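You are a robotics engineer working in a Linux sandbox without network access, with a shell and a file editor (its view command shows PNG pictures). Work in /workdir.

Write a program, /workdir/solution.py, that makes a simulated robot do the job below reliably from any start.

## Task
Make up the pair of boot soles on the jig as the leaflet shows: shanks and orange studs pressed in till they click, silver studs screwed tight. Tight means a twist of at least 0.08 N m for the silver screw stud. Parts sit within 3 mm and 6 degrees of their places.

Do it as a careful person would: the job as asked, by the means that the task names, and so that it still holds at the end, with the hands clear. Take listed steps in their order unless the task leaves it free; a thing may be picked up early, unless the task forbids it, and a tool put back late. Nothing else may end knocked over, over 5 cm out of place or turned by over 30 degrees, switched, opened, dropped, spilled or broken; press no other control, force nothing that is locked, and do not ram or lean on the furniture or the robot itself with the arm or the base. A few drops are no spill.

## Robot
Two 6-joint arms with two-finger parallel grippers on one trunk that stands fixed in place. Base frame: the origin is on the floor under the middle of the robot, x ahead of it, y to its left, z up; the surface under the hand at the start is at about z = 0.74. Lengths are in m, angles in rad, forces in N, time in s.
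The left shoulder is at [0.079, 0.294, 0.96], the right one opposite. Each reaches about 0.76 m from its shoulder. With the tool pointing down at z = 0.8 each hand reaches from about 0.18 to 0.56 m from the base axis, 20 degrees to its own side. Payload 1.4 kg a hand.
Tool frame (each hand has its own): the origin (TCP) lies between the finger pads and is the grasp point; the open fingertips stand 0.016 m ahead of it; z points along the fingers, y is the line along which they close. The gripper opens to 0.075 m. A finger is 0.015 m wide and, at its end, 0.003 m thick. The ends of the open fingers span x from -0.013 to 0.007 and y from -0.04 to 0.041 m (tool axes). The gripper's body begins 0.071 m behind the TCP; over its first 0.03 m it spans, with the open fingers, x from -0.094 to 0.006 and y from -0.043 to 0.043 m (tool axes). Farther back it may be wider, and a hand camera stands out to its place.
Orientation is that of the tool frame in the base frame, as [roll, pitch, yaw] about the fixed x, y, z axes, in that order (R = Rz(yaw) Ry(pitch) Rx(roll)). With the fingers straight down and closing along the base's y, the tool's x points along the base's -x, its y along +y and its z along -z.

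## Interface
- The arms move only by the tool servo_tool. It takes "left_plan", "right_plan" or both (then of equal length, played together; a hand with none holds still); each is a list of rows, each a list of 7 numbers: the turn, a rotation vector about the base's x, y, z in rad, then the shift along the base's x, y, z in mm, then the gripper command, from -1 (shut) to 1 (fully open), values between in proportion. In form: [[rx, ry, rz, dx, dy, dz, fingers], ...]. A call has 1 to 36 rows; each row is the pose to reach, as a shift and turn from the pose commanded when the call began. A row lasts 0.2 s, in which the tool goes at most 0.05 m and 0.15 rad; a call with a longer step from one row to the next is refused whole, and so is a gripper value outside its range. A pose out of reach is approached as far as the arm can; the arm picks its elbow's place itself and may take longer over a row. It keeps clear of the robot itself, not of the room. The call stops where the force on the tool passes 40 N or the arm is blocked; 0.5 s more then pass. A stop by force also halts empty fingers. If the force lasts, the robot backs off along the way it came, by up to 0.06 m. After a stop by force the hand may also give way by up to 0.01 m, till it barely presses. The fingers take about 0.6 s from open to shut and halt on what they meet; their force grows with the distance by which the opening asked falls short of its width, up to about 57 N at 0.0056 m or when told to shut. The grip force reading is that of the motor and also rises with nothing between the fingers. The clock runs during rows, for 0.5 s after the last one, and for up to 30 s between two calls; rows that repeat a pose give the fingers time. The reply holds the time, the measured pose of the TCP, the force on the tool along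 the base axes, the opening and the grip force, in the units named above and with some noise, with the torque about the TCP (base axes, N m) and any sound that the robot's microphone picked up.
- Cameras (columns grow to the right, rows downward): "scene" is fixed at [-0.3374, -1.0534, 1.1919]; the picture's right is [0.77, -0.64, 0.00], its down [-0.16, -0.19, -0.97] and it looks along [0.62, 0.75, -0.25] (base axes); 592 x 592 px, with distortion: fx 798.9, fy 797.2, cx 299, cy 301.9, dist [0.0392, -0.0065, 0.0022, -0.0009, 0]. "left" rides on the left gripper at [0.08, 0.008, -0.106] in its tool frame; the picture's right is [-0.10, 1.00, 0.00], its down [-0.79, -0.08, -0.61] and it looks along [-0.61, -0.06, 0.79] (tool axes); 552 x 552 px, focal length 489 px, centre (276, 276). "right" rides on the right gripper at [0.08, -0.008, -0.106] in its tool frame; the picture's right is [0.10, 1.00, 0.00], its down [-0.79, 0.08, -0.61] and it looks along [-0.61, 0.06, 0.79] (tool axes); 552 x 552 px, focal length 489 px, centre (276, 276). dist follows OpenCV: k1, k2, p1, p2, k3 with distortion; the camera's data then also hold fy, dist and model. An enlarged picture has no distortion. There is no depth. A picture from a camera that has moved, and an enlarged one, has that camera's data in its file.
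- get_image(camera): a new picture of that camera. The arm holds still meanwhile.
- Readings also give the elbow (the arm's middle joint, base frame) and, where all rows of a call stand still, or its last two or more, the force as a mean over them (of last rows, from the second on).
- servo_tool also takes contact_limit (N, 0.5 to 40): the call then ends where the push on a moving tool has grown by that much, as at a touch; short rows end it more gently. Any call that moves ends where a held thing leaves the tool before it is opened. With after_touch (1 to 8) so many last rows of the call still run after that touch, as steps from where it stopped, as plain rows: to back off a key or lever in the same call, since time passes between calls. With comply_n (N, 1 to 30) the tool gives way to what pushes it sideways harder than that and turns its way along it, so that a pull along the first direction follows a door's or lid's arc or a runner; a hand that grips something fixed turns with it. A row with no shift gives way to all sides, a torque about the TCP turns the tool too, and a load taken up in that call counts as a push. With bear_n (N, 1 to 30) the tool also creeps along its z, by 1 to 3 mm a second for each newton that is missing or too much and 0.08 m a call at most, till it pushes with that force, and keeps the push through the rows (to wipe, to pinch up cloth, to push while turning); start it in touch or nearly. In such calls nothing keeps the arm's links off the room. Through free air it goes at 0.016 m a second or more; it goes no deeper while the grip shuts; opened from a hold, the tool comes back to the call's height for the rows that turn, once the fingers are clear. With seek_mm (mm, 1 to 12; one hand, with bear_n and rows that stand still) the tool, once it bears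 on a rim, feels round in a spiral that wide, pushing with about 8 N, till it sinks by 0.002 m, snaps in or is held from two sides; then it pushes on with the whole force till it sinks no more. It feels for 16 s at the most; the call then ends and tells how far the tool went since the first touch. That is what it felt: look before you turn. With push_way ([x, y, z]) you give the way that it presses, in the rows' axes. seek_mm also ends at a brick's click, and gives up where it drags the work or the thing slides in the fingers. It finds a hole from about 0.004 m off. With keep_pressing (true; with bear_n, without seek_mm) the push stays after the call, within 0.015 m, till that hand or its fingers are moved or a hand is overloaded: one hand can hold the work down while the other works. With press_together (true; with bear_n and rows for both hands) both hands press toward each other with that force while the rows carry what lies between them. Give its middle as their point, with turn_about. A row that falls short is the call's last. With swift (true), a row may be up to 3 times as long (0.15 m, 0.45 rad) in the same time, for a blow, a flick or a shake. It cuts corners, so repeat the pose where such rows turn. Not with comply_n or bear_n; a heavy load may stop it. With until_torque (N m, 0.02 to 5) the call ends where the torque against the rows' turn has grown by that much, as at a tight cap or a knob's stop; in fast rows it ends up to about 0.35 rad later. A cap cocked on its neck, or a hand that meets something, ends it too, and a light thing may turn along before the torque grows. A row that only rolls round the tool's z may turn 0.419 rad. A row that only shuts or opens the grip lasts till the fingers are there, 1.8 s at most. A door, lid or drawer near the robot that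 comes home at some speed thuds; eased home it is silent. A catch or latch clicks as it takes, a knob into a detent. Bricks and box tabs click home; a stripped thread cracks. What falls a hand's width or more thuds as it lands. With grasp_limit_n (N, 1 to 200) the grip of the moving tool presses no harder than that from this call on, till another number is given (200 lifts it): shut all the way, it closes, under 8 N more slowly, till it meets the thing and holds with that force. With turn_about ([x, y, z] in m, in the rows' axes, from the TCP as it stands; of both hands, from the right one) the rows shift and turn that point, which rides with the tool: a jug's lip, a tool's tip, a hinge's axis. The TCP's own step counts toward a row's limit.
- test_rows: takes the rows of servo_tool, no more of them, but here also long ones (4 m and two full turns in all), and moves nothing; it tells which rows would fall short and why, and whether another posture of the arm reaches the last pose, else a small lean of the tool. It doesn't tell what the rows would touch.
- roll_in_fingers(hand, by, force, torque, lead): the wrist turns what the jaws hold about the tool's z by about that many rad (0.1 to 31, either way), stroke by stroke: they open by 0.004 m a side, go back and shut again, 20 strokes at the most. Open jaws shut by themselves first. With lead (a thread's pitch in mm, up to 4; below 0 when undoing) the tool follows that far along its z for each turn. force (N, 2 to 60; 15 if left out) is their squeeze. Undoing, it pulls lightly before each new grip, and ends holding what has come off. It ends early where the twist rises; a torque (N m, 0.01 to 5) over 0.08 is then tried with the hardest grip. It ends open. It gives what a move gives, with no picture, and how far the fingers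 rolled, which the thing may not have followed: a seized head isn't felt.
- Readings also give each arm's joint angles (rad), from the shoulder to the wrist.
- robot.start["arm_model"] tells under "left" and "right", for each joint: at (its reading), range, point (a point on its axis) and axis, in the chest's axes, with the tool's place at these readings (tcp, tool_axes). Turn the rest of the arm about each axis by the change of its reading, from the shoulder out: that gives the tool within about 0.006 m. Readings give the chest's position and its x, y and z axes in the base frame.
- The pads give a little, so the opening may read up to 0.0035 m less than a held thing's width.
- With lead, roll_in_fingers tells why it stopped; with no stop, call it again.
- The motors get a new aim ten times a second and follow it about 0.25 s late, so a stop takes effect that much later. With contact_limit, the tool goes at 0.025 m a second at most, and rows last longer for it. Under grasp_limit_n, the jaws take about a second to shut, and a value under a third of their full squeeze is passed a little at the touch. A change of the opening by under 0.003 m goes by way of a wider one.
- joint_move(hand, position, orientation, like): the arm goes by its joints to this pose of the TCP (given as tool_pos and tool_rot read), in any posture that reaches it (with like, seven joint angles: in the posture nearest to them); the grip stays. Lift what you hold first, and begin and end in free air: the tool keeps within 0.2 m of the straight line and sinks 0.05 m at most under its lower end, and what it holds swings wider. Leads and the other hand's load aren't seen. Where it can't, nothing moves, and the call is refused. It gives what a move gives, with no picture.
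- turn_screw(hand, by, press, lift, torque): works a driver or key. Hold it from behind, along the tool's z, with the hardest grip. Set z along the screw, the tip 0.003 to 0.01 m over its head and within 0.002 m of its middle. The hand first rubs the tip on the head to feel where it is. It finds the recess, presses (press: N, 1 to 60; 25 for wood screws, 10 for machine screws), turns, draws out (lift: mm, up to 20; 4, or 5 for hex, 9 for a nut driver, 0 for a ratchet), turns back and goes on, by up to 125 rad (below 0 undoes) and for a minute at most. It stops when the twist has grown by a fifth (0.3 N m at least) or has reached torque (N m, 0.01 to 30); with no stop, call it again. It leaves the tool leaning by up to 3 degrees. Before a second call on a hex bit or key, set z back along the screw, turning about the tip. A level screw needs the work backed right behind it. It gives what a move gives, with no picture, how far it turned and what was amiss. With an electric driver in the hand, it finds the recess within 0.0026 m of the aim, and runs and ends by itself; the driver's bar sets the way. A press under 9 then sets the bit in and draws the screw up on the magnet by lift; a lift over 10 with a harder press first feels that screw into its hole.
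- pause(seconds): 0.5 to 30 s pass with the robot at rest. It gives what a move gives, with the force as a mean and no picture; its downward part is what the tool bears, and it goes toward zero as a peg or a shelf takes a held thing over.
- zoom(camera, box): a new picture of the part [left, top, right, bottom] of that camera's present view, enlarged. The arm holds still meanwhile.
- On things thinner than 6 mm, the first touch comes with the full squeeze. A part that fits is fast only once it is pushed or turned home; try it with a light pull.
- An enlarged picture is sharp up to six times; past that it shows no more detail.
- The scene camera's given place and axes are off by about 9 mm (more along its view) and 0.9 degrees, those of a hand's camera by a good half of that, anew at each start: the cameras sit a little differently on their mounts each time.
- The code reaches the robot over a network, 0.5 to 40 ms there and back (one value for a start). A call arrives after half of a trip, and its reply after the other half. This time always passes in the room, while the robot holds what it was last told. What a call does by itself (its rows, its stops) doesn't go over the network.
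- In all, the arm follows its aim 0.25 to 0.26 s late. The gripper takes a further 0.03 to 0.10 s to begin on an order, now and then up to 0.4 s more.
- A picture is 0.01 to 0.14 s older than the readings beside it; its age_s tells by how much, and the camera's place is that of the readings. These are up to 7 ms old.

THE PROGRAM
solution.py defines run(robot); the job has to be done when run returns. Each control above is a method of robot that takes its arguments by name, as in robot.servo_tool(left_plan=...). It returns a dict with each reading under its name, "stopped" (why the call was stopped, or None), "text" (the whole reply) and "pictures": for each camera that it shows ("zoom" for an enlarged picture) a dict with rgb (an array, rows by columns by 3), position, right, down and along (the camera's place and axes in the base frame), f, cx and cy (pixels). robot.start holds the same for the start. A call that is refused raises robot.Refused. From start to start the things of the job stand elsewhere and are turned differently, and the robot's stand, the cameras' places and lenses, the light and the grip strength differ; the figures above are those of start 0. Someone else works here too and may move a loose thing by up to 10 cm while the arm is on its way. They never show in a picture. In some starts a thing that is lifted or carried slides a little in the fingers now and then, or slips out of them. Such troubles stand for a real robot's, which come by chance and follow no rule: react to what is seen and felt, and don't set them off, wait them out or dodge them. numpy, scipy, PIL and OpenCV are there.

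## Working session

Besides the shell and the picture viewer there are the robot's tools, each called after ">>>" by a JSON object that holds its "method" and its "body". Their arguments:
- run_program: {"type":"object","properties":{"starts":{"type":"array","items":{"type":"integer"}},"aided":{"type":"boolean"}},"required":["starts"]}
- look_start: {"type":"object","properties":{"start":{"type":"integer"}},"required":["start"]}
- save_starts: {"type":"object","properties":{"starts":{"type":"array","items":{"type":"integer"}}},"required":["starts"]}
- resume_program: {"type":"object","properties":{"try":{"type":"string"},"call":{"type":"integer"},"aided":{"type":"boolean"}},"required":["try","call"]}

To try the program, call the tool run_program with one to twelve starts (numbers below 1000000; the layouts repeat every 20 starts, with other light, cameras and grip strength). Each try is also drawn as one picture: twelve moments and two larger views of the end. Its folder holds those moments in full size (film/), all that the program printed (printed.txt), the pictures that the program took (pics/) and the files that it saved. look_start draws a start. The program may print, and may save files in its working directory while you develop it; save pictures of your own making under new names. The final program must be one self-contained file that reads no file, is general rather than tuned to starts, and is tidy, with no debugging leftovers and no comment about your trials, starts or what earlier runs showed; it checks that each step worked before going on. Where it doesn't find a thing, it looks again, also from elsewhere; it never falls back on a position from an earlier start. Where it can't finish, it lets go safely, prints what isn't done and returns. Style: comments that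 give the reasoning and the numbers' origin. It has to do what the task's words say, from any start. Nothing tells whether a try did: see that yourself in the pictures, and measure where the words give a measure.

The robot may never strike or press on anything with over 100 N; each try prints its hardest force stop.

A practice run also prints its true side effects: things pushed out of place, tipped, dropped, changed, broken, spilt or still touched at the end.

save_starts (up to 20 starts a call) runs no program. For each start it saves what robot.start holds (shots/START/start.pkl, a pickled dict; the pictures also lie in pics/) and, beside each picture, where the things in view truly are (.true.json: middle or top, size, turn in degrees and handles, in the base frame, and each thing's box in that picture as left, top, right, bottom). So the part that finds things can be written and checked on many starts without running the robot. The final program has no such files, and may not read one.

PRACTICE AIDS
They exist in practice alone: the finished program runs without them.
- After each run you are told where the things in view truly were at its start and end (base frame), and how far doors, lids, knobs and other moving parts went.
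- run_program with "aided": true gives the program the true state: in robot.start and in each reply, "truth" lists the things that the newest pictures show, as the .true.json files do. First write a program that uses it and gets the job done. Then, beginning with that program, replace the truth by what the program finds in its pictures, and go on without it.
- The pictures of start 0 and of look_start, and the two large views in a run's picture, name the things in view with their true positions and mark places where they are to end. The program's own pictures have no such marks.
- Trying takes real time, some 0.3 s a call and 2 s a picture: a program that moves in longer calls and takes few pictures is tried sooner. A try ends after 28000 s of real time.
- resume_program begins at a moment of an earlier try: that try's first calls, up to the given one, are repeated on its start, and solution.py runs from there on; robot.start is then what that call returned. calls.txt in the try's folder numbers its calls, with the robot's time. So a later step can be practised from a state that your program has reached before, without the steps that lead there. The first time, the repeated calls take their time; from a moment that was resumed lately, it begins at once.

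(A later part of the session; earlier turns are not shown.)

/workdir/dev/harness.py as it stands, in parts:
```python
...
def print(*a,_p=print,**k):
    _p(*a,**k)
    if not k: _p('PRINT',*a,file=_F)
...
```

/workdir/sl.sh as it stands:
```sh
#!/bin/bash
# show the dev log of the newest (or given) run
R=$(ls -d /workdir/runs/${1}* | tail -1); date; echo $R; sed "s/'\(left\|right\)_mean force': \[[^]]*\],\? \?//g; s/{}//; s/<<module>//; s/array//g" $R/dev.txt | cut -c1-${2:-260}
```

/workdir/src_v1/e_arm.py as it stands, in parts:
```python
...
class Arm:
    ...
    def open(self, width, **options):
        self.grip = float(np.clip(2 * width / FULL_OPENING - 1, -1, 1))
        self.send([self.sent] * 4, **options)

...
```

```bash
cd /workdir; ls runs/023_start2 | grep -v '^[ov][0-9]' | head -40; cat runs/023_start2/printed.txt | tail -20; ls shots | head -30; python3 - <<'E'
import json,glob
for s in range(20):
    for f in glob.glob(f'/workdir/shots/{s}/pics/*scene*.true.json'):
        d=json.load(open(f))
        if s==0: print(json.dumps(d)[:1500])
E
```

```text
calls.txt
ck_120.pkl
ck_139.pkl
ck_158.pkl
ck_176.pkl
ck_196.pkl
ck_214.pkl
ck_230.pkl
ck_249.pkl
ck_26.pkl
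ck_265.pkl
ck_283.pkl
ck_299.pkl
ck_353.pkl
ck_407.pkl
ck_462.pkl
ck_59.pkl
ck_77.pkl
dev.txt
film
film.png
moves.pkl
pics
printed.txt
solution.py
  File "solution.py", line 1206, in once
    put(seat)
    ~~~^^^^^^
  File "solution.py", line 1189, in screw_in
    if arm.send(path[2::2], until_torque=0.15, swift=True) if 0 < stroke < 10 else arm.send(path[1:], until_torque=0.15):
                                                                                   ~~~~~~~~^^^^^^^^^^^^^^^^^^^^^^^^^^^^^
  File "solution.py", line 1312, in _send
    out=_send0(self,poses,**k)
  File "solution.py", line 732, in send
    self.note(self.robot.servo_tool(**{self.side + "_plan": rows}, **options))
              ~~~~~~~~~~~~~~~~~~~~~^^^^^^^^^^^^^^^^^^^^^^^^^^^^^^^^^^^^^^^^^^
  File "solution.py", line 1239, in g
    s.n+=1;t0=_tm.time();out=f(**kw)
                             ~^^^^^^
           ~~~~~~~~~~~~^^
Refused: row 1 steps farther than a row can; nothing moved
0
1
10
11
12
13
14
15
16
17
18
19
2
3
4
5
6
7
8
9
{"time_s": 0.0, "things": [{"name": "left boot sole", "centre": [0.575, 0.362, 0.757], "size": [0.088, 0.254, 0.009], "yaw": -92.0, "tilt": 0, "foot_top_z": [0.753, 0.762], "box": [186, 299, 262, 321]}, {"name": "right boot sole", "centre": [0.552, -0.437, 0.757], "size": [0.088, 0.254, 0.009], "yaw": -84.0, "tilt": 0, "foot_top_z": [0.753, 0.762], "box": [447, 395, 568, 461]}, {"name": "yellow clamp bar", "centre": [0.645, -0.313, 0.758], "size": [0.132, 0.018, 0.01], "yaw": -86.0, "tilt": 0, "foot_top_z": [0.753, 0.763], "box": [446, 372, 522, 400]}, {"name": "black shank", "centre": [0.616, 0.234, 0.754], "size": [0.014, 0.056, 0.016], "yaw": 0.0, "tilt": 0, "foot_top_z": [0.746, 0.762], "box": [250, 313, 270, 323]}, {"name": "orange stud", "centre": [0.521, 0.209, 0.756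], "size": [0.015, 0.015, 0.02], "yaw": -90.0, "tilt": 0, "foot_top_z": [0.746, 0.766], "box": [225, 325, 233, 333]}, {"name": "orange stud", "centre": [0.52, 0.259, 0.756], "size": [0.015, 0.015, 0.02], "yaw": -90.0, "tilt": 0, "foot_top_z": [0.746, 0.766], "box": [211, 319, 218, 327]}, {"name": "orange stud", "centre": [0.566, 0.209, 0.756], "size": [0.015, 0.015, 0.02], "yaw": -90.0, "tilt": 0, "foot_top_z": [0.746, 0.766], "box": [244, 321, 251, 328]}, {"name": "orange stud", "centre": [0.565, 0.259, 0.756], "size": [0.015, 0.015, 0.02], "yaw": -90.0, "tilt": 0, "foot_top_z": [0.746, 0.766], "box": [229, 316, 237, 323]}, {"name": "silver screw stud", "centre": [0.476, 0.208, 0.757], "size": [0.015, 0.01
```

View /workdir/start0/pics/000_scene.png

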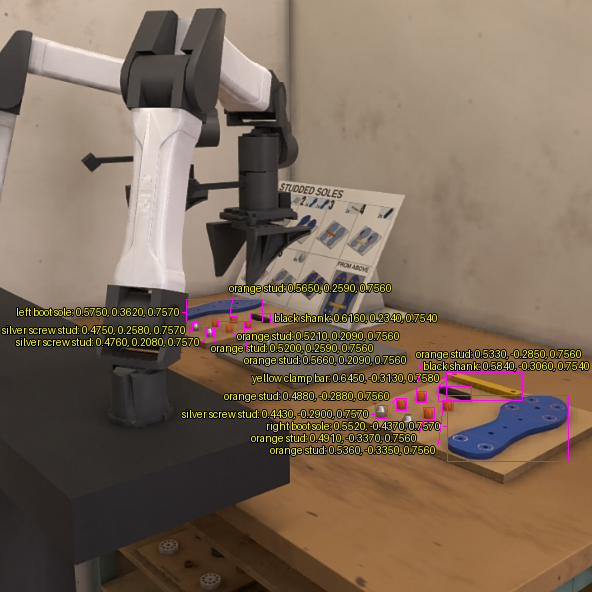

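```bash
cd /workdir; python3 - <<'E'
import json,glob
for s in range(20):
    T={}
    for f in glob.glob(f'/workdir/shots/{s}/pics/*.true.json'):
        for t in json.load(open(f))['things']:
            T.setdefault(t['name'],set()).add((tuple(t['centre'][:2]),t['yaw']))
    if s==0: print(T.keys())
    print(s,' '.join(f"{k[:9]}:{sorted(v)}" for k,v in sorted(T.items()) if 'stud' not in k and 'leaf' not in k).replace(' ','').replace(']','] '))
E
```

```text
dict_keys(['left boot sole', 'right boot sole', 'yellow clamp bar', 'black shank', 'orange stud', 'silver screw stud'])
0 blacksha:[((0.584,-0.306),4.0),((0.616,0.234),0.0)] leftboot:[((0.575,0.362),-92.0)] rightboo:[((0.552,-0.437),-84.0)] yellowcl:[((0.645,-0.313),-86.0)] 
1 blacksha:[((0.583,-0.307),0.0),((0.62,0.24),6.0)] leftboot:[((0.567,0.364),-86.0)] rightboo:[((0.543,-0.435),-88.0)] yellowcl:[((0.643,-0.317),-90.0)] 
2 blacksha:[((0.598,-0.313),1.0),((0.612,0.253),7.0)] leftboot:[((0.557,0.375),-85.0)] rightboo:[((0.561,-0.442),-87.0)] yellowcl:[((0.658,-0.322),-89.0)] 
3 blacksha:[((0.607,-0.3),0.0),((0.61,0.222),-5.0)] leftboot:[((0.581,0.353),-97.0)] rightboo:[((0.567,-0.428),-88.0)] yellowcl:[((0.667,-0.31),-90.0)] 
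4 blacksha:[((0.598,-0.308),0.0),((0.607,0.215),0.0)] leftboot:[((0.567,0.343),-92.0)] rightboo:[((0.558,-0.436),-88.0)] yellowcl:[((0.658,-0.318),-90.0)] 
5 blacksha:[((0.591,-0.304),2.0),((0.607,0.215),0.0)] leftboot:[((0.567,0.343),-92.0)] rightboo:[((0.555,-0.433),-86.0)] yellowcl:[((0.651,-0.313),-88.0)] 
6 blacksha:[((0.593,-0.308),2.0),((0.607,0.215),0.0)] leftboot:[((0.567,0.343),-92.0)] rightboo:[((0.557,-0.437),-86.0)] yellowcl:[((0.653,-0.317),-88.0)] 
7 blacksha:[((0.584,-0.297),6.0),((0.607,0.215),0.0)] leftboot:[((0.567,0.343),-92.0)] rightboo:[((0.557,-0.429),-82.0)] yellowcl:[((0.644,-0.301),-84.0)] 
8 blacksha:[((0.607,-0.3),0.0),((0.61,0.247),6.0)] leftboot:[((0.556,0.37),-86.0)] rightboo:[((0.567,-0.428),-88.0)] yellowcl:[((0.667,-0.31),-90.0)] 
9 blacksha:[((0.601,-0.308),3.0),((0.611,0.22),-2.0)] leftboot:[((0.576,0.35),-94.0)] rightboo:[((0.568,-0.438),-85.0)] yellowcl:[((0.662,-0.315),-87.0)] 
10 blacksha:[((0.588,-0.31),2.0),((0.611,0.241),3.0)] leftboot:[((0.565,0.368),-89.0)] rightboo:[((0.552,-0.439),-86.0)] yellowcl:[((0.649,-0.318),-88.0)] 
11 blacksha:[((0.607,-0.3),0.0),((0.619,0.22),3.0)] leftboot:[((0.572,0.345),-89.0)] rightboo:[((0.567,-0.428),-88.0)] yellowcl:[((0.667,-0.31),-90.0)] 
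12 blacksha:[((0.6,-0.312),-4.0),((0.608,0.22),1.0)] leftboot:[((0.565,0.347),-91.0)] rightboo:[((0.55,-0.436),-92.0)] yellowcl:[((0.659,-0.326),-94.0)] 
13 blacksha:[((0.6,-0.317),-6.0),((0.616,0.233),4.0)] leftboot:[((0.567,0.358),-88.0)] rightboo:[((0.547,-0.44),-94.0)] yellowcl:[((0.658,-0.333),-96.0)] 
14 blacksha:[((0.601,-0.316),-2.0),((0.611,0.215),-2.0)] leftboot:[((0.575,0.344),-94.0)] rightboo:[((0.555,-0.442),-90.0)] yellowcl:[((0.66,-0.328),-92.0)] 
15 blacksha:[((0.592,-0.31),-3.0),((0.607,0.215),0.0)] leftboot:[((0.567,0.343),-92.0)] rightboo:[((0.546,-0.436),-91.0)] yellowcl:[((0.652,-0.323),-93.0)] 
16 blacksha:[((0.591,-0.31),3.0),((0.612,0.216),-4.0)] leftboot:[((0.58,0.346),-96.0)] rightboo:[((0.558,-0.44),-85.0)] yellowcl:[((0.652,-0.317),-87.0)] 
17 blacksha:[((0.601,-0.298),9.0),((0.622,0.253),8.0)] leftboot:[((0.565,0.374),-84.0)] leftsole:[((0.573,0.317),-82.0)] rightboo:[((0.581,-0.43),-79.0)] rightsol:[((0.572,-0.373),-81.0)] yellowcl:[((0.662,-0.299),-81.0)] 
18 blacksha:[((0.599,-0.302),1.0),((0.61,0.243),6.0)] leftboot:[((0.556,0.366),-86.0)] rightboo:[((0.562,-0.43),-87.0)] yellowcl:[((0.659,-0.311),-89.0)] 
19 blacksha:[((0.601,-0.308),3.0),((0.616,0.238),9.0)] leftboot:[((0.556,0.358),-83.0)] rightboo:[((0.567,-0.438),-85.0)] yellowcl:[((0.661,-0.315),-87.0)] 
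```

```bash
cd /workdir; ./sl.sh 023_start1 250 | awk '/===== 1 /,/===== 2 /' | head -70;  ./sl.sh 023_start2 250 | awk '/===== 3 /,/===== 4 /' | head -70
```

```text
===== 1 right right sole 03:33:01
#27 t=66.0  right go<take<once  (22, ([-29.3, -396.5, -10.7])) -> [510.5 -444.0 793.0] F [-0.7, 0.7, -0.3] M [-0.01, 0.05, 0.02] w 0.0749 0.0   4.4s
#28 pic 13 right ['take', 'once'] 1.4s
   fit see share 0.99 n 460 x [-1.6 0.6 0.2 0.0 -0.1 -0.1 -0.0 0.3 0.5 -0.3] doubt [0.1 0.0 0.1 0.1 0.0 0.0] T [494.2 -432.3 761.6] [0.0 -0.1 2.4]
#29 t=68.6  right creep<take<once  (10, ([4.6, 6.0, -19.7])) -> [514.8 -437.3 772.6] F [-1.6, -0.5, 0.6] M [0.01, 0.03, -0.02] w 0.0749 0.0   2.1s
   CREEP take way [2.6 7.1 -19.7] [-0.0 0.1 -0.1] off [-0.4 0.7 -0.7] [0.4 -0.0 0.2]
#30 pic 14 right ['take', 'once'] 1.0s
   fit see share 0.97 n 515 x [0.1 -0.1 -0.0 -0.0 -0.1 0.0 -0.0 0.2 0.4 -0.3] doubt [0.1 0.0 0.1 0.1 0.0 0.0] T [494.3 -432.4 761.4] [-0.0 -0.1 2.4]
#31 t=70.1  right creep<take<once  (4, ([2.2, 0.2, -4.6])) -> [516.5 -436.9 767.8] F [-1.8, 1.1, -0.4] M [0.05, 0.03, 0.06] w 0.0749 0.1   1.1s
   CREEP take way [2.1 0.8 -4.6] [-0.4 0.0 -0.2] off [-0.5 0.1 -0.3] [-0.1 -0.0 -0.1]
#32 t=71.4  right jaws<take<once  (3, ([0.0, 0.0, 0.0])) -> [517.7 -436.7 768.7] F [-0.8, -0.1, 0.5] M [0.01, -0.08, -0.02] w 0.0504 55.9   2.4s
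#33 t=76.5  right go<enter<lay  (22, ([23.0, 388.4, 39.0])) -> [534.5 -50.9 798.0] F [-1.9, -1.1, -1.7] M [0.0, 0.11, 0.05] w 0.0504 55.9   7.9s
#34 pic 15 right ['see_work', 'enter'] 1.3s
   fit see_held share 0.99 n 409 x [0.2 -0.5 -0.1 -0.1 -0.1 0.1 -0.0 0.2 0.0 -0.4] doubt [0.1 0.0 0.1 0.1 0.0 0.0] T [508.5 -42.5 789.6] [-0.5 1.6 0.7]
   fit see_jig share 0.89 n 85 x [0.1 0.6 0.3 -0.1 0.1 0.1 -0.0 -0.0 0.2] doubt [0.4 0.1 0.2 0.1 0.1 0.1] T [515.6 21.2 751.2] [0.0 -0.2 0.3]
#35 t=78.8  right land<enter<lay  (8, ([6.6, 8.1, -1.4])) -> [540.5 -43.3 798.2] F [-1.6, -1.6, -1.6] M [-0.01, 0.04, 0.05] w 0.0504 55.9   2.5s
   LAND h 3 lead [6.5 0.3 7.0] [0.5 -1.9 -0.4] off [-0.9 -0.1 1.8] [-0.2 0.1 -0.1]
#36 pic 16 right ['see_work', 'enter'] 1.0s
   fit see_held share 0.97 n 405 x [0.0 -0.0 -0.0 0.0 -0.0 -0.0 -0.0 0.2 0.0 -0.4] doubt [0.1 0.0 0.1 0.1 0.0 0.0] T [514.8 -34.5 789.0] [-0.2 -0.1 0.2]
   fit see_jig share 0.94 n 94 x [0.1 0.6 0.5 -0.0 0.0 -0.0 -0.0 -0.0 0.2] doubt [0.4 0.1 0.2 0.1 0.1 0.1] T [515.6 21.3 751.3] [0.1 -0.2 0.2]
#37 t=81.6  right land<enter<lay  (10, ([1.4, 3.8, -9.3])) -> [541.6 -40.8 792.4] F [-3.8, -2.7, -0.1] M [0.06, 0.09, 0.04] w 0.0504 56.0   2.8s
   LAND h -5 lead [7.2 0.4 5.6] [0.6 -2.0 -0.3] off [0.4 0.5 -1.1] [-0.1 -0.1 -0.3]
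#38 pic 17 right ['see_work', 'enter'] 1.3s
   fit see_held share 0.98 n 409 x [-0.0 -0.0 0.0 -0.0 0.0 -0.0 -0.0 0.2 0.0 -0.4] doubt [0.1 0.0 0.1 0.1 0.0 0.0] T [515.9 -31.9 783.1] [-0.1 -0.3 -0.1]
   fit see_jig share 0.92 n 85 x [0.1 1.1 0.5 0.0 0.0 0.0 -0.0 0.0 0.1] doubt [0.4 0.2 0.2 0.1 0.1 0.1] T [515.6 21.7 751.3] [0.1 -0.2 0.2]
   MISS right sole [[0.3, 0.3, 22.9], [-0.0, -0.3, 23.1]] lean [-0.2 -0.1 -0.3] held [31.3 1.4 -4.0] tilt 28.2
   MISS right sole [[0.3, 0.3, 22.9], [-0.0, -0.3, 23.1]] lean [-0.2 -0.1 -0.3] held [31.3 1.4 -4.0] tilt 28.2
#39 t=84.6  right land<enter<lay  (11, ([-1.3, 0.1, -0.1])) -> [541.0 -41.2 792.1] F [-2.7, -1.3, -0.2] M [0.01, 0.08, 0.03] w 0.0504 55.8   3.8s
   LAND h -5 lead [7.0 0.1 5.6] [0.6 -2.0 -0.2] off [0.5 -0.6 -1.3] [-0.2 -0.3 -0.1]
#40 pic 18 right ['see_work', 'enter'] 0.9s
   fit see_held share 0.98 n 407 x [0.0 -0.0 -0.0 0.0 0.0 -0.0 -0.0 0.2 0.0 -0.4] doubt [0.1 0.0 0.1 0.1 0.0 0.0] T [515.3 -32.4 782.7] [-0.1 -0.5 0.1]
   fit see_jig share 0.94 n 87 x [0.1 0.8 0.4 0.0 0.0 0.1 -0.0 0.0 0.0] doubt [0.4 0.1 0.2 0.1 0.1 0.1] T [515.6 21.4 751.2] [0.1 -0.2 0.3]
   MISS right sole [[-0.3, 0.4, 22.6], [-0.5, 0.0, 23.2]] lean [-0.2 -0.3 -0.2] held [31.3 1.4 -4.0] tilt 28.3
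   MISS right sole [[-0.3, 0.4, 22.6], [-0.5, 0.0, 23.2]] lean [-0.2 -0.3 -0.2] held [31.3 1.4 -4.0] tilt 28.3
#41 t=87.5  right land<enter<lay  (11, ([-0.4, -0.1, -0.1])) -> [540.7 -41.2 791.3] F [-2.3, -2.7, -0.5] M [-0.11, 0.08, 0.02] w 0.0504 56.1   3.0s
   LAND h -5 lead [6.6 0.4 5.6] [0.6 -2.0 -0.1] off [0.4 -0.2 -2.0] [-0.4 -0.5 -0.3]
#42 pic 19 right ['see_work', 'enter'] 1.3s
   fit see_held share 0.98 n 407 x [-0.0 -0.0 0.0 0.0 0.0 -0.0 -0.0 0.2 0.0 -0.4] doubt [0.1 0.0 0.1 0.1 0.0 0.0] T [515.1 -32.4 781.8] [-0.2 -0.7 0.0]
   fit see_jig share 0.92 n 86 x [-0.0 0.8 0.3 -0.0 0.1 0.0 -0.0 0.0 0.2] doubt [0.4 0.2 0.2 0.1 0.1 0.1] T [515.5 21.5 751.2] [0.1 -0.2 0.2]
   MISS right sole [[-0.5, 0.4, 21.7], [-0.7, 0.0, 22.9]] lean [-0.3 -0.6 -0.2] held [31.3 1.4 -4.0] tilt 28.6
   MISS right sole [[-0.5, 0.4, 21.7], [-0.7, 0.0, 22.9]] lean [-0.3 -0.6 -0.2] held [31.3 1.4 -4.0] tilt 28.6
#43 t=90.5  right land<enter<lay  (11, ([2.2, -0.1, -0.0])) -> [541.2 -40.9 789.7] F [-1.3, -1.4, -1.1] M [-0.01, 0.06, 0.04] w 0.0504 55.6   3.2s
   LAND h -5 lead [6.4 0.5 5.6] [0.6 -2.0 0.1] off [-1.1 1.1 -3.7] [-0.5 -0.1 0.2]
#44 pic 20 right ['see_work', 'enter'] 1.0s
   fit see_held share 0.98 n 408 x [0.0 0.0 -0.0 0.0 0.0 0.0 -0.0 0.2 0.0 -0.4] doubt [0.1 0.0 0.1 0.1 0.0 0.0] T [515.5 -32.4 780.4] [-0.4 -0.3 0.4]
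   fit see_jig share 0.89 n 79 x [0.0 0.9 0.5 0.0 0.0 0.1 -0.0 0.0 0.2] doubt [0.4 0.2 0.2 0.1 0.1 0.1] T [515.5 21.5 751.4] [0.1 -0.2 0.3]
   MISS right sole [[-0.2, 0.2, 20.1], [-0.1, 0.5, 20.3]] lean [-0.5 -0.1 0.1] held [31.3 1.4 -4.0] tilt 28.2
#45 t=92.6  right creep<enter<lay  (7, ([0.3, -0.3, -14.2])) -> [542.1 -41.8 780.0] F [-4.4, -3.5, 1.7] M [0.0, -0.12, -0.07] w 0.0504 56.1   2.4s
   CREEP enter way [0.1 -0.4 -14.2] [0.5 0.1 -0.1] off [0.3 -0.9 4.4] [-0.7 0.2 0.0]
#46 pic 21 right ['see_work', 'enter'] 1.4s
   fit see_held share 0.96 n 398 x [-0.0 -0.0 0.0 -0.0 -0.0 -0.0 -0.0 0.2 0.0 -0.4] doubt [0.1 0.0 0.1 0.1 0.0 0.0] T [516.4 -33.3 770.8] [-0.6 -0.0 0.3]
   fit see_jig share 0.94 n 74 x [0.1 0.1 0.2 0.1 0.0 -0.0 0.0 0.0 -0.1] doubt [0.4 0.2 0.1 0.1 0.1 0.1] T [515.6 20.8 751.1] [0.2 -0.2 0.2]
   MISS right sole [[0.5, -0.4, 10.9], [0.6, -0.1, 10.5]] lean [-0.8 0.2 0.1] held [31.3 1.4 -4.0] tilt 27.9
#47 t=95.7  right land<enter<lay  (12, ([-1.4, 0.9, 13.9])) -> [540.8 -41.2 787.6] F [-1.5, -0.9, -0.9] M [-0.06, 0.1, 0.04] w 0.0504 55.8   3.2s
   LAND h -5 lead [6.4 0.5 5.6] [0.6 -2.0 0.1] off [-0.9 -0.0 -5.5] [-0.5 0.1 0.3]
#48 pic 22 right ['see_work', 'enter'] 1.0s
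   fit see_held share 0.98 n 408 x [0.0 0.0 -0.0 0.0 -0.0 0.0 -0.0 0.2 0.0 -0.4] doubt [0.1 0.0 0.1 0.1 0.0 0.0] T [515.1 -32.7 778.4] [-0.4 -0.1 0.4]
   fit see_jig share 0.94 n 81 x [0.0 0.8 0.5 -0.0 0.0 0.1 -0.0 0.0 0.2] doubt [0.4 0.2 0.2 0.1 0.1 0.1] T [515.5 21.5 751.3] [0.1 -0.2 0.2]
   MISS right sole [[-0.6, 0.3, 18.1], [-0.4, 0.6, 17.9]] lean [-0.4 0.1 0.2] held [31.3 1.4 -4.0] tilt 28.0
#49 t=97.8  right creep<enter<lay  (7, ([0.7, -0.1, -12.1])) -> [541.2 -41.1 776.1] F [-0.4, -0.8, -1.3] M [-0.04, 0.06, 0.04] w 0.0504 55.6   2.5s
   CREEP enter way [0.5 -0.4 -12.1] [0.4 -0.1 -0.2] off [-0.2 0.2 0.7] [-0.2 -0.3 -0.2]
#50 pic 23 right ['see_work', 'enter'] 1.3s
   fit see_held share 0.96 n 401 x [-0.0 -0.0 0.0 -0.0 0.0 -0.0 -0.0 0.2 0.0 -0.4] doubt [0.1 0.0 0.1 0.1 0.0 0.0] T [515.5 -32.4 766.8] [-0.1 -0.4 0.1]
   fit see_jig share 0.92 n 69 x [0.1 0.9 0.5 -0.0 -0.0 0.0 -0.0 0.0 0.2] doubt [0.5 0.2 0.1 0.1 0.1 0.1] T [515.7 21.6 751.4] [0.1 -0.2 0.2]
   MISS right sole [[-0.2, 0.2, 6.5], [-0.5, -0.2, 7.0]] lean [-0.2 -0.2 -0.2] held [31.3 1.4 -4.1] tilt 28.3
#51 t=99.7  right creep<lay<once  (6, ([0.4, 0.0, -9.6])) -> [541.5 -41.2 769.8] F [-1.3, -1.3, 0.5] M [-0.01, 0.18, 0.0] w 0.0504 56.4   2.6s
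   CREEP lay way [0.3 -0.2 -9.6] [0.2 0.2 0.2] off [-0.1 -0.1 3.4] [-0.1 -0.2 -0.0]
#52 pic 24 right ['see_work', 'lay'] 1.0s
   fit see_held share 0.94 n 392 x [-0.1 0.0 0.0 0.0 0.1 0.0 -0.0 0.2 0.0 -0.5] doubt [0.1 0.0 0.1 0.1 0.0 0.0] T [515.8 -32.6 760.6] [-0.0 -0.4 0.2]
   fit see_jig share 0.96 n 64 x [0.0 0.8 0.3 0.0 0.1 0.0 -0.0 0.0 0.0] doubt [0.5 0.2 0.1 0.1 0.1 0.1] T [515.6 21.5 751.2] [0.1 -0.2 0.2]
===== 3 right clamp bar 03:35:16
#78 t=149.0  left go<park<use  (23, ([-243.4, 294.8, 161.6])) -> [305.8 360.0 941.5] F [-1.0, -0.5, 0.5] M [0.01, 0.01, 0.01] w 0.0631 0.0   4.6s
#79 t=152.1  right go<search<locate  (12, ([150.0, 38.2, -40.8])) -> [451.3 -319.9 901.6] F [0.4, -0.5, 0.6] M [0.0, -0.02, 0.03] w 0.0744 0.1   2.6s
#80 pic 35 right ['search', 'locate'] 1.4s
   fit find share 1.00 n 209 x [0.2 -0.4 -0.1 -0.0 -0.0 1.2 -0.7 0.3] doubt [0.2 0.5 0.4 0.1 0.1 0.2] T [656.1 -326.2 752.4] [-0.0 -0.0 91.2]
   fit find share 1.00 n 81 x [-0.1 -0.7 -0.1 -0.0 0.0 1.2 -0.4] doubt [0.2 0.5 0.5 0.1 0.1 0.5] T [596.0 -317.3 752.4] [-0.0 0.0 91.2]
   fit find share 1.00 n 38 x [1.5 -0.2 0.0 -0.0 -0.0 0.3 -0.1] doubt [0.3 0.2 0.5 0.1 0.1 4.9] T [501.2 -344.3 752.5] [-0.0 -0.0 0.3]
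   fit find share 1.00 n 38 x [1.6 0.4 0.0 0.0 -0.0 0.7 -0.0] doubt [0.3 0.2 0.5 0.1 0.1 4.8] T [500.2 -294.3 752.5] [0.0 -0.0 0.7]
   fit find share 1.00 n 35 x [1.7 -0.2 0.0 -0.0 -0.0 -0.4 -0.2] doubt [0.4 0.2 0.5 0.1 0.1 4.9] T [546.1 -343.4 752.5] [-0.0 -0.0 -0.4]
   fit find share 1.00 n 35 x [1.7 0.3 0.0 -0.0 -0.0 0.3 -0.1] doubt [0.4 0.2 0.5 0.1 0.1 4.9] T [545.1 -293.5 752.5] [-0.0 -0.0 0.3]
   fit find share 0.86 n 108 x [-0.1 0.4 0.0 -0.0 0.0 -4.6 -0.2 0.1 0.0 0.1] doubt [0.2 0.1 0.5 0.1 0.1 1.5] T [455.9 -345.1 752.5] [-0.0 0.0 1.4]
   fit find share 0.80 n 100 x [0.0 0.2 0.0 0.0 0.0 0.8 -0.0 0.2 -0.1 0.1] doubt [0.2 0.1 0.5 0.1 0.1 1.5] T [455.0 -295.3 752.5] [0.0 0.0 0.8]
   fit find share 0.24 n 16 x [0.4 0.5 0.0 0.0 0.0 -0.8 0.0 0.0 0.0 -0.0] doubt [0.8 0.5 0.5 0.1 0.1 4.6] T [614.4 -116.2 752.5] [-0.0 0.0 35.2]
#81 t=159.1  right go<take<once  (18, ([196.3, -5.9, -107.9])) -> [647.9 -323.9 794.1] F [-2.4, 0.4, -0.5] M [0.07, 0.01, 0.06] w 0.0584 0.1   4.6s
#82 pic 36 right ['take', 'once'] 1.1s
   fit see share 0.93 n 251 x [-0.4 2.3 -0.2 0.0 -0.3 -0.2 -0.5 0.1] doubt [0.2 0.3 0.2 0.3 0.1 0.2] T [658.4 -325.7 752.3] [-0.2 -0.2 -89.0]
#83 t=161.8  right creep<take<once  (10, ([7.8, 5.3, -19.8])) -> [657.9 -319.1 776.4] F [0.5, -0.3, 0.0] M [0.03, 0.04, 0.04] w 0.0584 0.0   2.1s
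   CREEP take way [7.5 5.6 -19.8] [-0.5 0.1 -0.5] off [2.5 -0.4 2.1] [-0.1 -0.3 -0.0]
#84 pic 37 right ['take', 'once'] 1.4s
   fit see share 0.89 n 233 x [0.1 0.1 -0.1 0.0 -0.1 0.3 -0.2 0.3] doubt [0.2 0.3 0.2 0.3 0.1 0.2] T [658.5 -325.8 752.4] [-0.1 -0.1 -88.7]
#85 t=163.4  right creep<take<once  (5, ([-0.8, 1.9, -7.0])) -> [656.3 -318.0 769.3] F [-2.0, -1.1, 0.7] M [0.07, 0.02, 0.02] w 0.0584 0.1   2.5s
   CREEP take way [-0.8 1.8 -7.0] [0.1 0.3 0.4] off [-0.8 -0.8 -0.0] [-0.3 -0.1 -0.3]
#86 t=164.8  right jaws<take<once  (3, ([0.0, 0.0, 0.0])) -> [658.0 -318.0 770.8] F [-0.7, 0.1, 1.7] M [-0.09, -0.09, 0.01] w 0.017 51.4   2.3s
#87 t=172.8  right go<enter<lay  (36, ([-147.2, 323.2, 45.3])) -> [503.2 1.5 804.0] F [-2.6, -0.6, -1.0] M [-0.06, 0.03, 0.05] w 0.017 50.9   8.6s
#88 t=173.7  right go<enter<lay  (2, ([0.0, 0.0, 0.0])) -> [503.3 1.4 804.2] F [-1.4, -0.8, -1.6] M [-0.03, 0.04, 0.03] w 0.017 50.8   1.7s
#89 pic 38 right ['see_work', 'enter'] 1.0s
   fit see_held share 0.42 n 95 x [0.3 -0.1 0.9 0.3 -1.0 0.0 0.0 0.0] doubt [0.6 0.1 0.2 0.6 0.1 0.1] T [505.0 2.0 781.9] [1.0 1.1 89.5]
   fit see_held share 0.82 n 164 x [8.7 0.3 -0.9 -0.1 0.9 0.4 0.3 -0.2] doubt [0.5 0.1 0.2 0.4 0.1 0.1] T [504.8 10.7 781.0] [0.2 1.7 89.9]
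   fit see_held share 0.83 n 166 x [0.5 -0.0 -0.2 -0.1 -0.1 -0.0 0.6 -0.2] doubt [0.5 0.1 0.2 0.4 0.1 0.1] T [504.8 11.2 780.8] [0.2 1.6 89.8]
   fit see_jig share 0.94 n 382 x [-0.2 0.1 0.3 -0.1 0.4 0.1 -0.0 0.1 0.9 0.1 0.0 0.1 0.0 -0.6] doubt [0.1 0.1 0.1 0.0 0.0 0.0] T [510.9 12.1 751.3] [0.1 0.1 -0.2]
#90 t=176.2  right land<enter<lay  (8, ([5.5, -0.5, -2.8])) -> [508.4 1.2 800.4] F [-0.6, -0.9, -1.2] M [-0.04, 0.04, 0.02] w 0.017 51.4   2.6s
   LAND h 3 lead [6.7 1.6 5.6] [1.2 -1.3 0.2] off [-0.1 0.5 -1.1] [-0.2 -0.2 0.1]
#91 pic 39 right ['see_work', 'enter'] 1.0s
   fit see_held share 0.79 n 157 x [0.0 0.0 -0.0 0.0 0.0 -0.0 0.7 -0.2] doubt [0.5 0.1 0.2 0.4 0.1 0.1] T [510.3 11.2 777.2] [-0.2 0.0 89.9]
   fit see_jig share 0.94 n 392 x [0.9 -1.6 0.1 0.1 -0.0 -0.2 -0.0 0.1 0.9 0.0 0.0 0.2 0.0 -0.6] doubt [0.1 0.1 0.1 0.0 0.0 0.0] T [511.8 10.7 751.4] [0.2 0.1 -0.4]
#92 t=179.1  right land<enter<lay  (10, ([1.8, 1.6, -7.1])) -> [511.5 2.6 797.3] F [-1.8, -1.4, -0.6] M [-0.04, 0.02, 0.0] w 0.017 50.7   3.7s
   LAND h -5 lead [6.7 1.2 6.5] [1.4 -1.2 0.1] off [2.5 0.8 -1.2] [0.3 -0.4 -0.1]
#93 pic 40 right ['see_work', 'enter'] 1.1s
   fit see_held share 0.79 n 157 x [0.0 -0.0 -0.0 0.0 -0.0 -0.1 0.7 -0.2] doubt [0.5 0.1 0.2 0.4 0.1 0.1] T [513.6 12.8 774.3] [0.2 -0.6 89.4]
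   fit see_jig share 0.95 n 403 x [-1.2 1.4 -0.3 0.0 -0.0 0.1 -0.0 0.1 1.0 0.0 0.0 0.2 0.0 -0.5] doubt [0.1 0.1 0.1 0.0 0.0 0.0] T [510.6 12.0 751.1] [0.2 0.1 -0.3]
   MISS clamp bar [[2.8, -0.9, 13.8], [3.1, -1.1, 14.5]] lean [0.3 -0.3 -0.2] held [2.1 0.2 24.9] tilt 40.1
   MISS clamp bar [[2.8, -0.9, 13.8], [3.1, -1.1, 14.5]] lean [0.3 -0.3 -0.2] held [2.1 0.2 24.9] tilt 40.1
#94 t=182.1  right land<enter<lay  (11, ([-2.2, 0.1, -0.2])) -> [509.3 2.0 796.5] F [-3.9, -1.7, 1.0] M [-0.11, 0.03, -0.02] w 0.017 51.5   3.9s
   LAND h -5 lead [5.2 0.7 6.5] [1.4 -1.2 0.2] off [0.6 -0.2 -1.8] [0.4 -0.4 0.1]
#95 pic 41 right ['see_work', 'enter'] 1.6s
   fit see_held share 0.75 n 150 x [-0.1 -0.0 0.0 -0.1 -0.0 -0.0 0.7 -0.2] doubt [0.5 0.1 0.2 0.4 0.1 0.1] T [511.3 12.2 773.5] [0.1 -0.8 89.7]
   fit see_jig share 0.93 n 392 x [0.5 -0.3 -0.4 -0.1 0.0 0.1 -0.0 0.1 1.0 0.0 0.0 0.3 0.0 -0.5] doubt [0.1 0.1 0.1 0.0 0.0 0.0] T [511.2 11.6 750.8] [0.1 0.1 -0.2]
   MISS clamp bar [[0.5, 0.4, 13.3], [0.5, 0.4, 14.2]] lean [0.5 -0.5 -0.0] held [2.1 0.2 24.8] tilt 40.2
   MISS clamp bar [[0.5, 0.4, 13.3], [0.5, 0.4, 14.2]] lean [0.5 -0.5 -0.0] held [2.1 0.2 24.8] tilt 40.2
#96 t=185.2  right land<enter<lay  (11, ([0.3, -1.7, -0.4])) -> [509.4 1.4 797.5] F [-1.5, -0.6, -0.6] M [-0.02, 0.05, 0.01] w 0.017 51.0   3.3s
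   LAND h -5 lead [4.9 0.8 6.5] [1.4 -1.2 0.1] off [0.7 0.9 -0.4] [0.5 -0.4 -0.2]
#97 pic 42 right ['see_work', 'enter'] 1.0s
   fit see_held share 0.76 n 151 x [0.0 0.0 -0.0 0.0 -0.0 -0.0 0.7 -0.2] doubt [0.5 0.1 0.2 0.4 0.1 0.1] T [511.4 11.6 774.5] [0.2 -0.7 89.6]
   fit see_jig share 0.95 n 401 x [-0.1 0.3 0.4 0.0 -0.0 -0.1 -0.0 0.1 0.9 0.1 0.0 0.2 0.0 -0.5] doubt [0.1 0.1 0.1 0.0 0.0 0.0] T [511.0 12.0 751.2] [0.1 0.1 -0.3]
   MISS clamp bar [[0.0, -0.4, 13.9], [0.2, -0.5, 14.8]] lean [0.5 -0.3 -0.1] held [2.1 0.2 24.8] tilt 40.1
   MISS clamp bar [[0.0, -0.4, 13.9], [0.2, -0.5, 14.8]] lean [0.5 -0.3 -0.1] held [2.1 0.2 24.8] tilt 40.1
#98 t=188.2  right land<enter<lay  (11, ([-0.2, -0.4, 0.4])) -> [509.0 0.3 797.3] F [-2.5, -0.8, 0.8] M [-0.05, 0.06, 0.01] w 0.017 51.3   4.1s
   LAND h -5 lead [4.5 0.3 6.5] [1.4 -1.2 0.2] off [-0.3 -0.1 -1.0] [0.4 -0.2 -0.0]
#99 pic 43 right ['see_work', 'enter'] 1.1s
   fit see_held share 0.77 n 153 x [0.0 -0.0 0.0 -0.1 -0.0 -0.0 0.8 -0.2] doubt [0.5 0.1 0.2 0.4 0.1 0.1] T [511.0 10.5 774.3] [0.2 -0.6 89.6]
   fit see_jig share 0.93 n 397 x [-0.3 0.1 -0.2 -0.0 0.0 0.1 -0.0 0.1 0.9 0.1 0.0 0.3 0.0 -0.5] doubt [0.1 0.1 0.1 0.0 0.0 0.0] T [510.7 12.0 751.1] [0.1 0.1 -0.3]
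   MISS clamp bar [[-0.7, -1.3, 13.8], [-0.5, -1.4, 14.7]] lean [0.4 -0.4 -0.1] held [2.0 0.1 24.8] tilt 40.1
   MISS clamp bar [[-0.7, -1.3, 13.8], [-0.5, -1.4, 14.7]] lean [0.4 -0.4 -0.1] held [2.0 0.1 24.8] tilt 40.1
#100 t=191.2  right land<enter<lay  (11, ([-0.2, 2.8, -0.1])) -> [508.9 3.8 795.9] F [-2.1, -1.2, -1.4] M [-0.04, 0.03, -0.04] w 0.017 50.9   3.6s
   LAND h -5 lead [4.7 0.3 6.5] [1.4 -1.2 0.2] off [0.4 0.5 -2.3] [0.5 -0.2 0.1]
#101 pic 44 right ['see_work', 'enter'] 1.1s
   fit see_held share 0.78 n 155 x [0.0 0.0 -0.0 0.0 -0.0 -0.0 0.8 -0.2] doubt [0.5 0.1 0.2 0.4 0.1 0.1] T [510.8 14.1 772.9] [0.5 -0.5 89.8]
   fit see_jig share 0.94 n 391 x [0.1 0.3 0.1 0.1 -0.0 -0.0 -0.0 0.0 0.9 0.0 0.0 0.2 0.0 -0.6] doubt [0.1 0.1 0.1 0.0 0.0 0.0] T [510.8 12.3 751.1] [0.2 0.1 -0.3]
   MISS clamp bar [[1.0, 1.5, 12.3], [1.0, 1.5, 13.2]] lean [0.5 -0.1 0.0] held [2.0 0.1 24.8] tilt 40.1
   MISS clamp bar [[1.0, 1.5, 12.3], [1.0, 1.5, 13.2]] lean [0.5 -0.1 0.0] held [2.0 0.1 24.8] tilt 40.1
```

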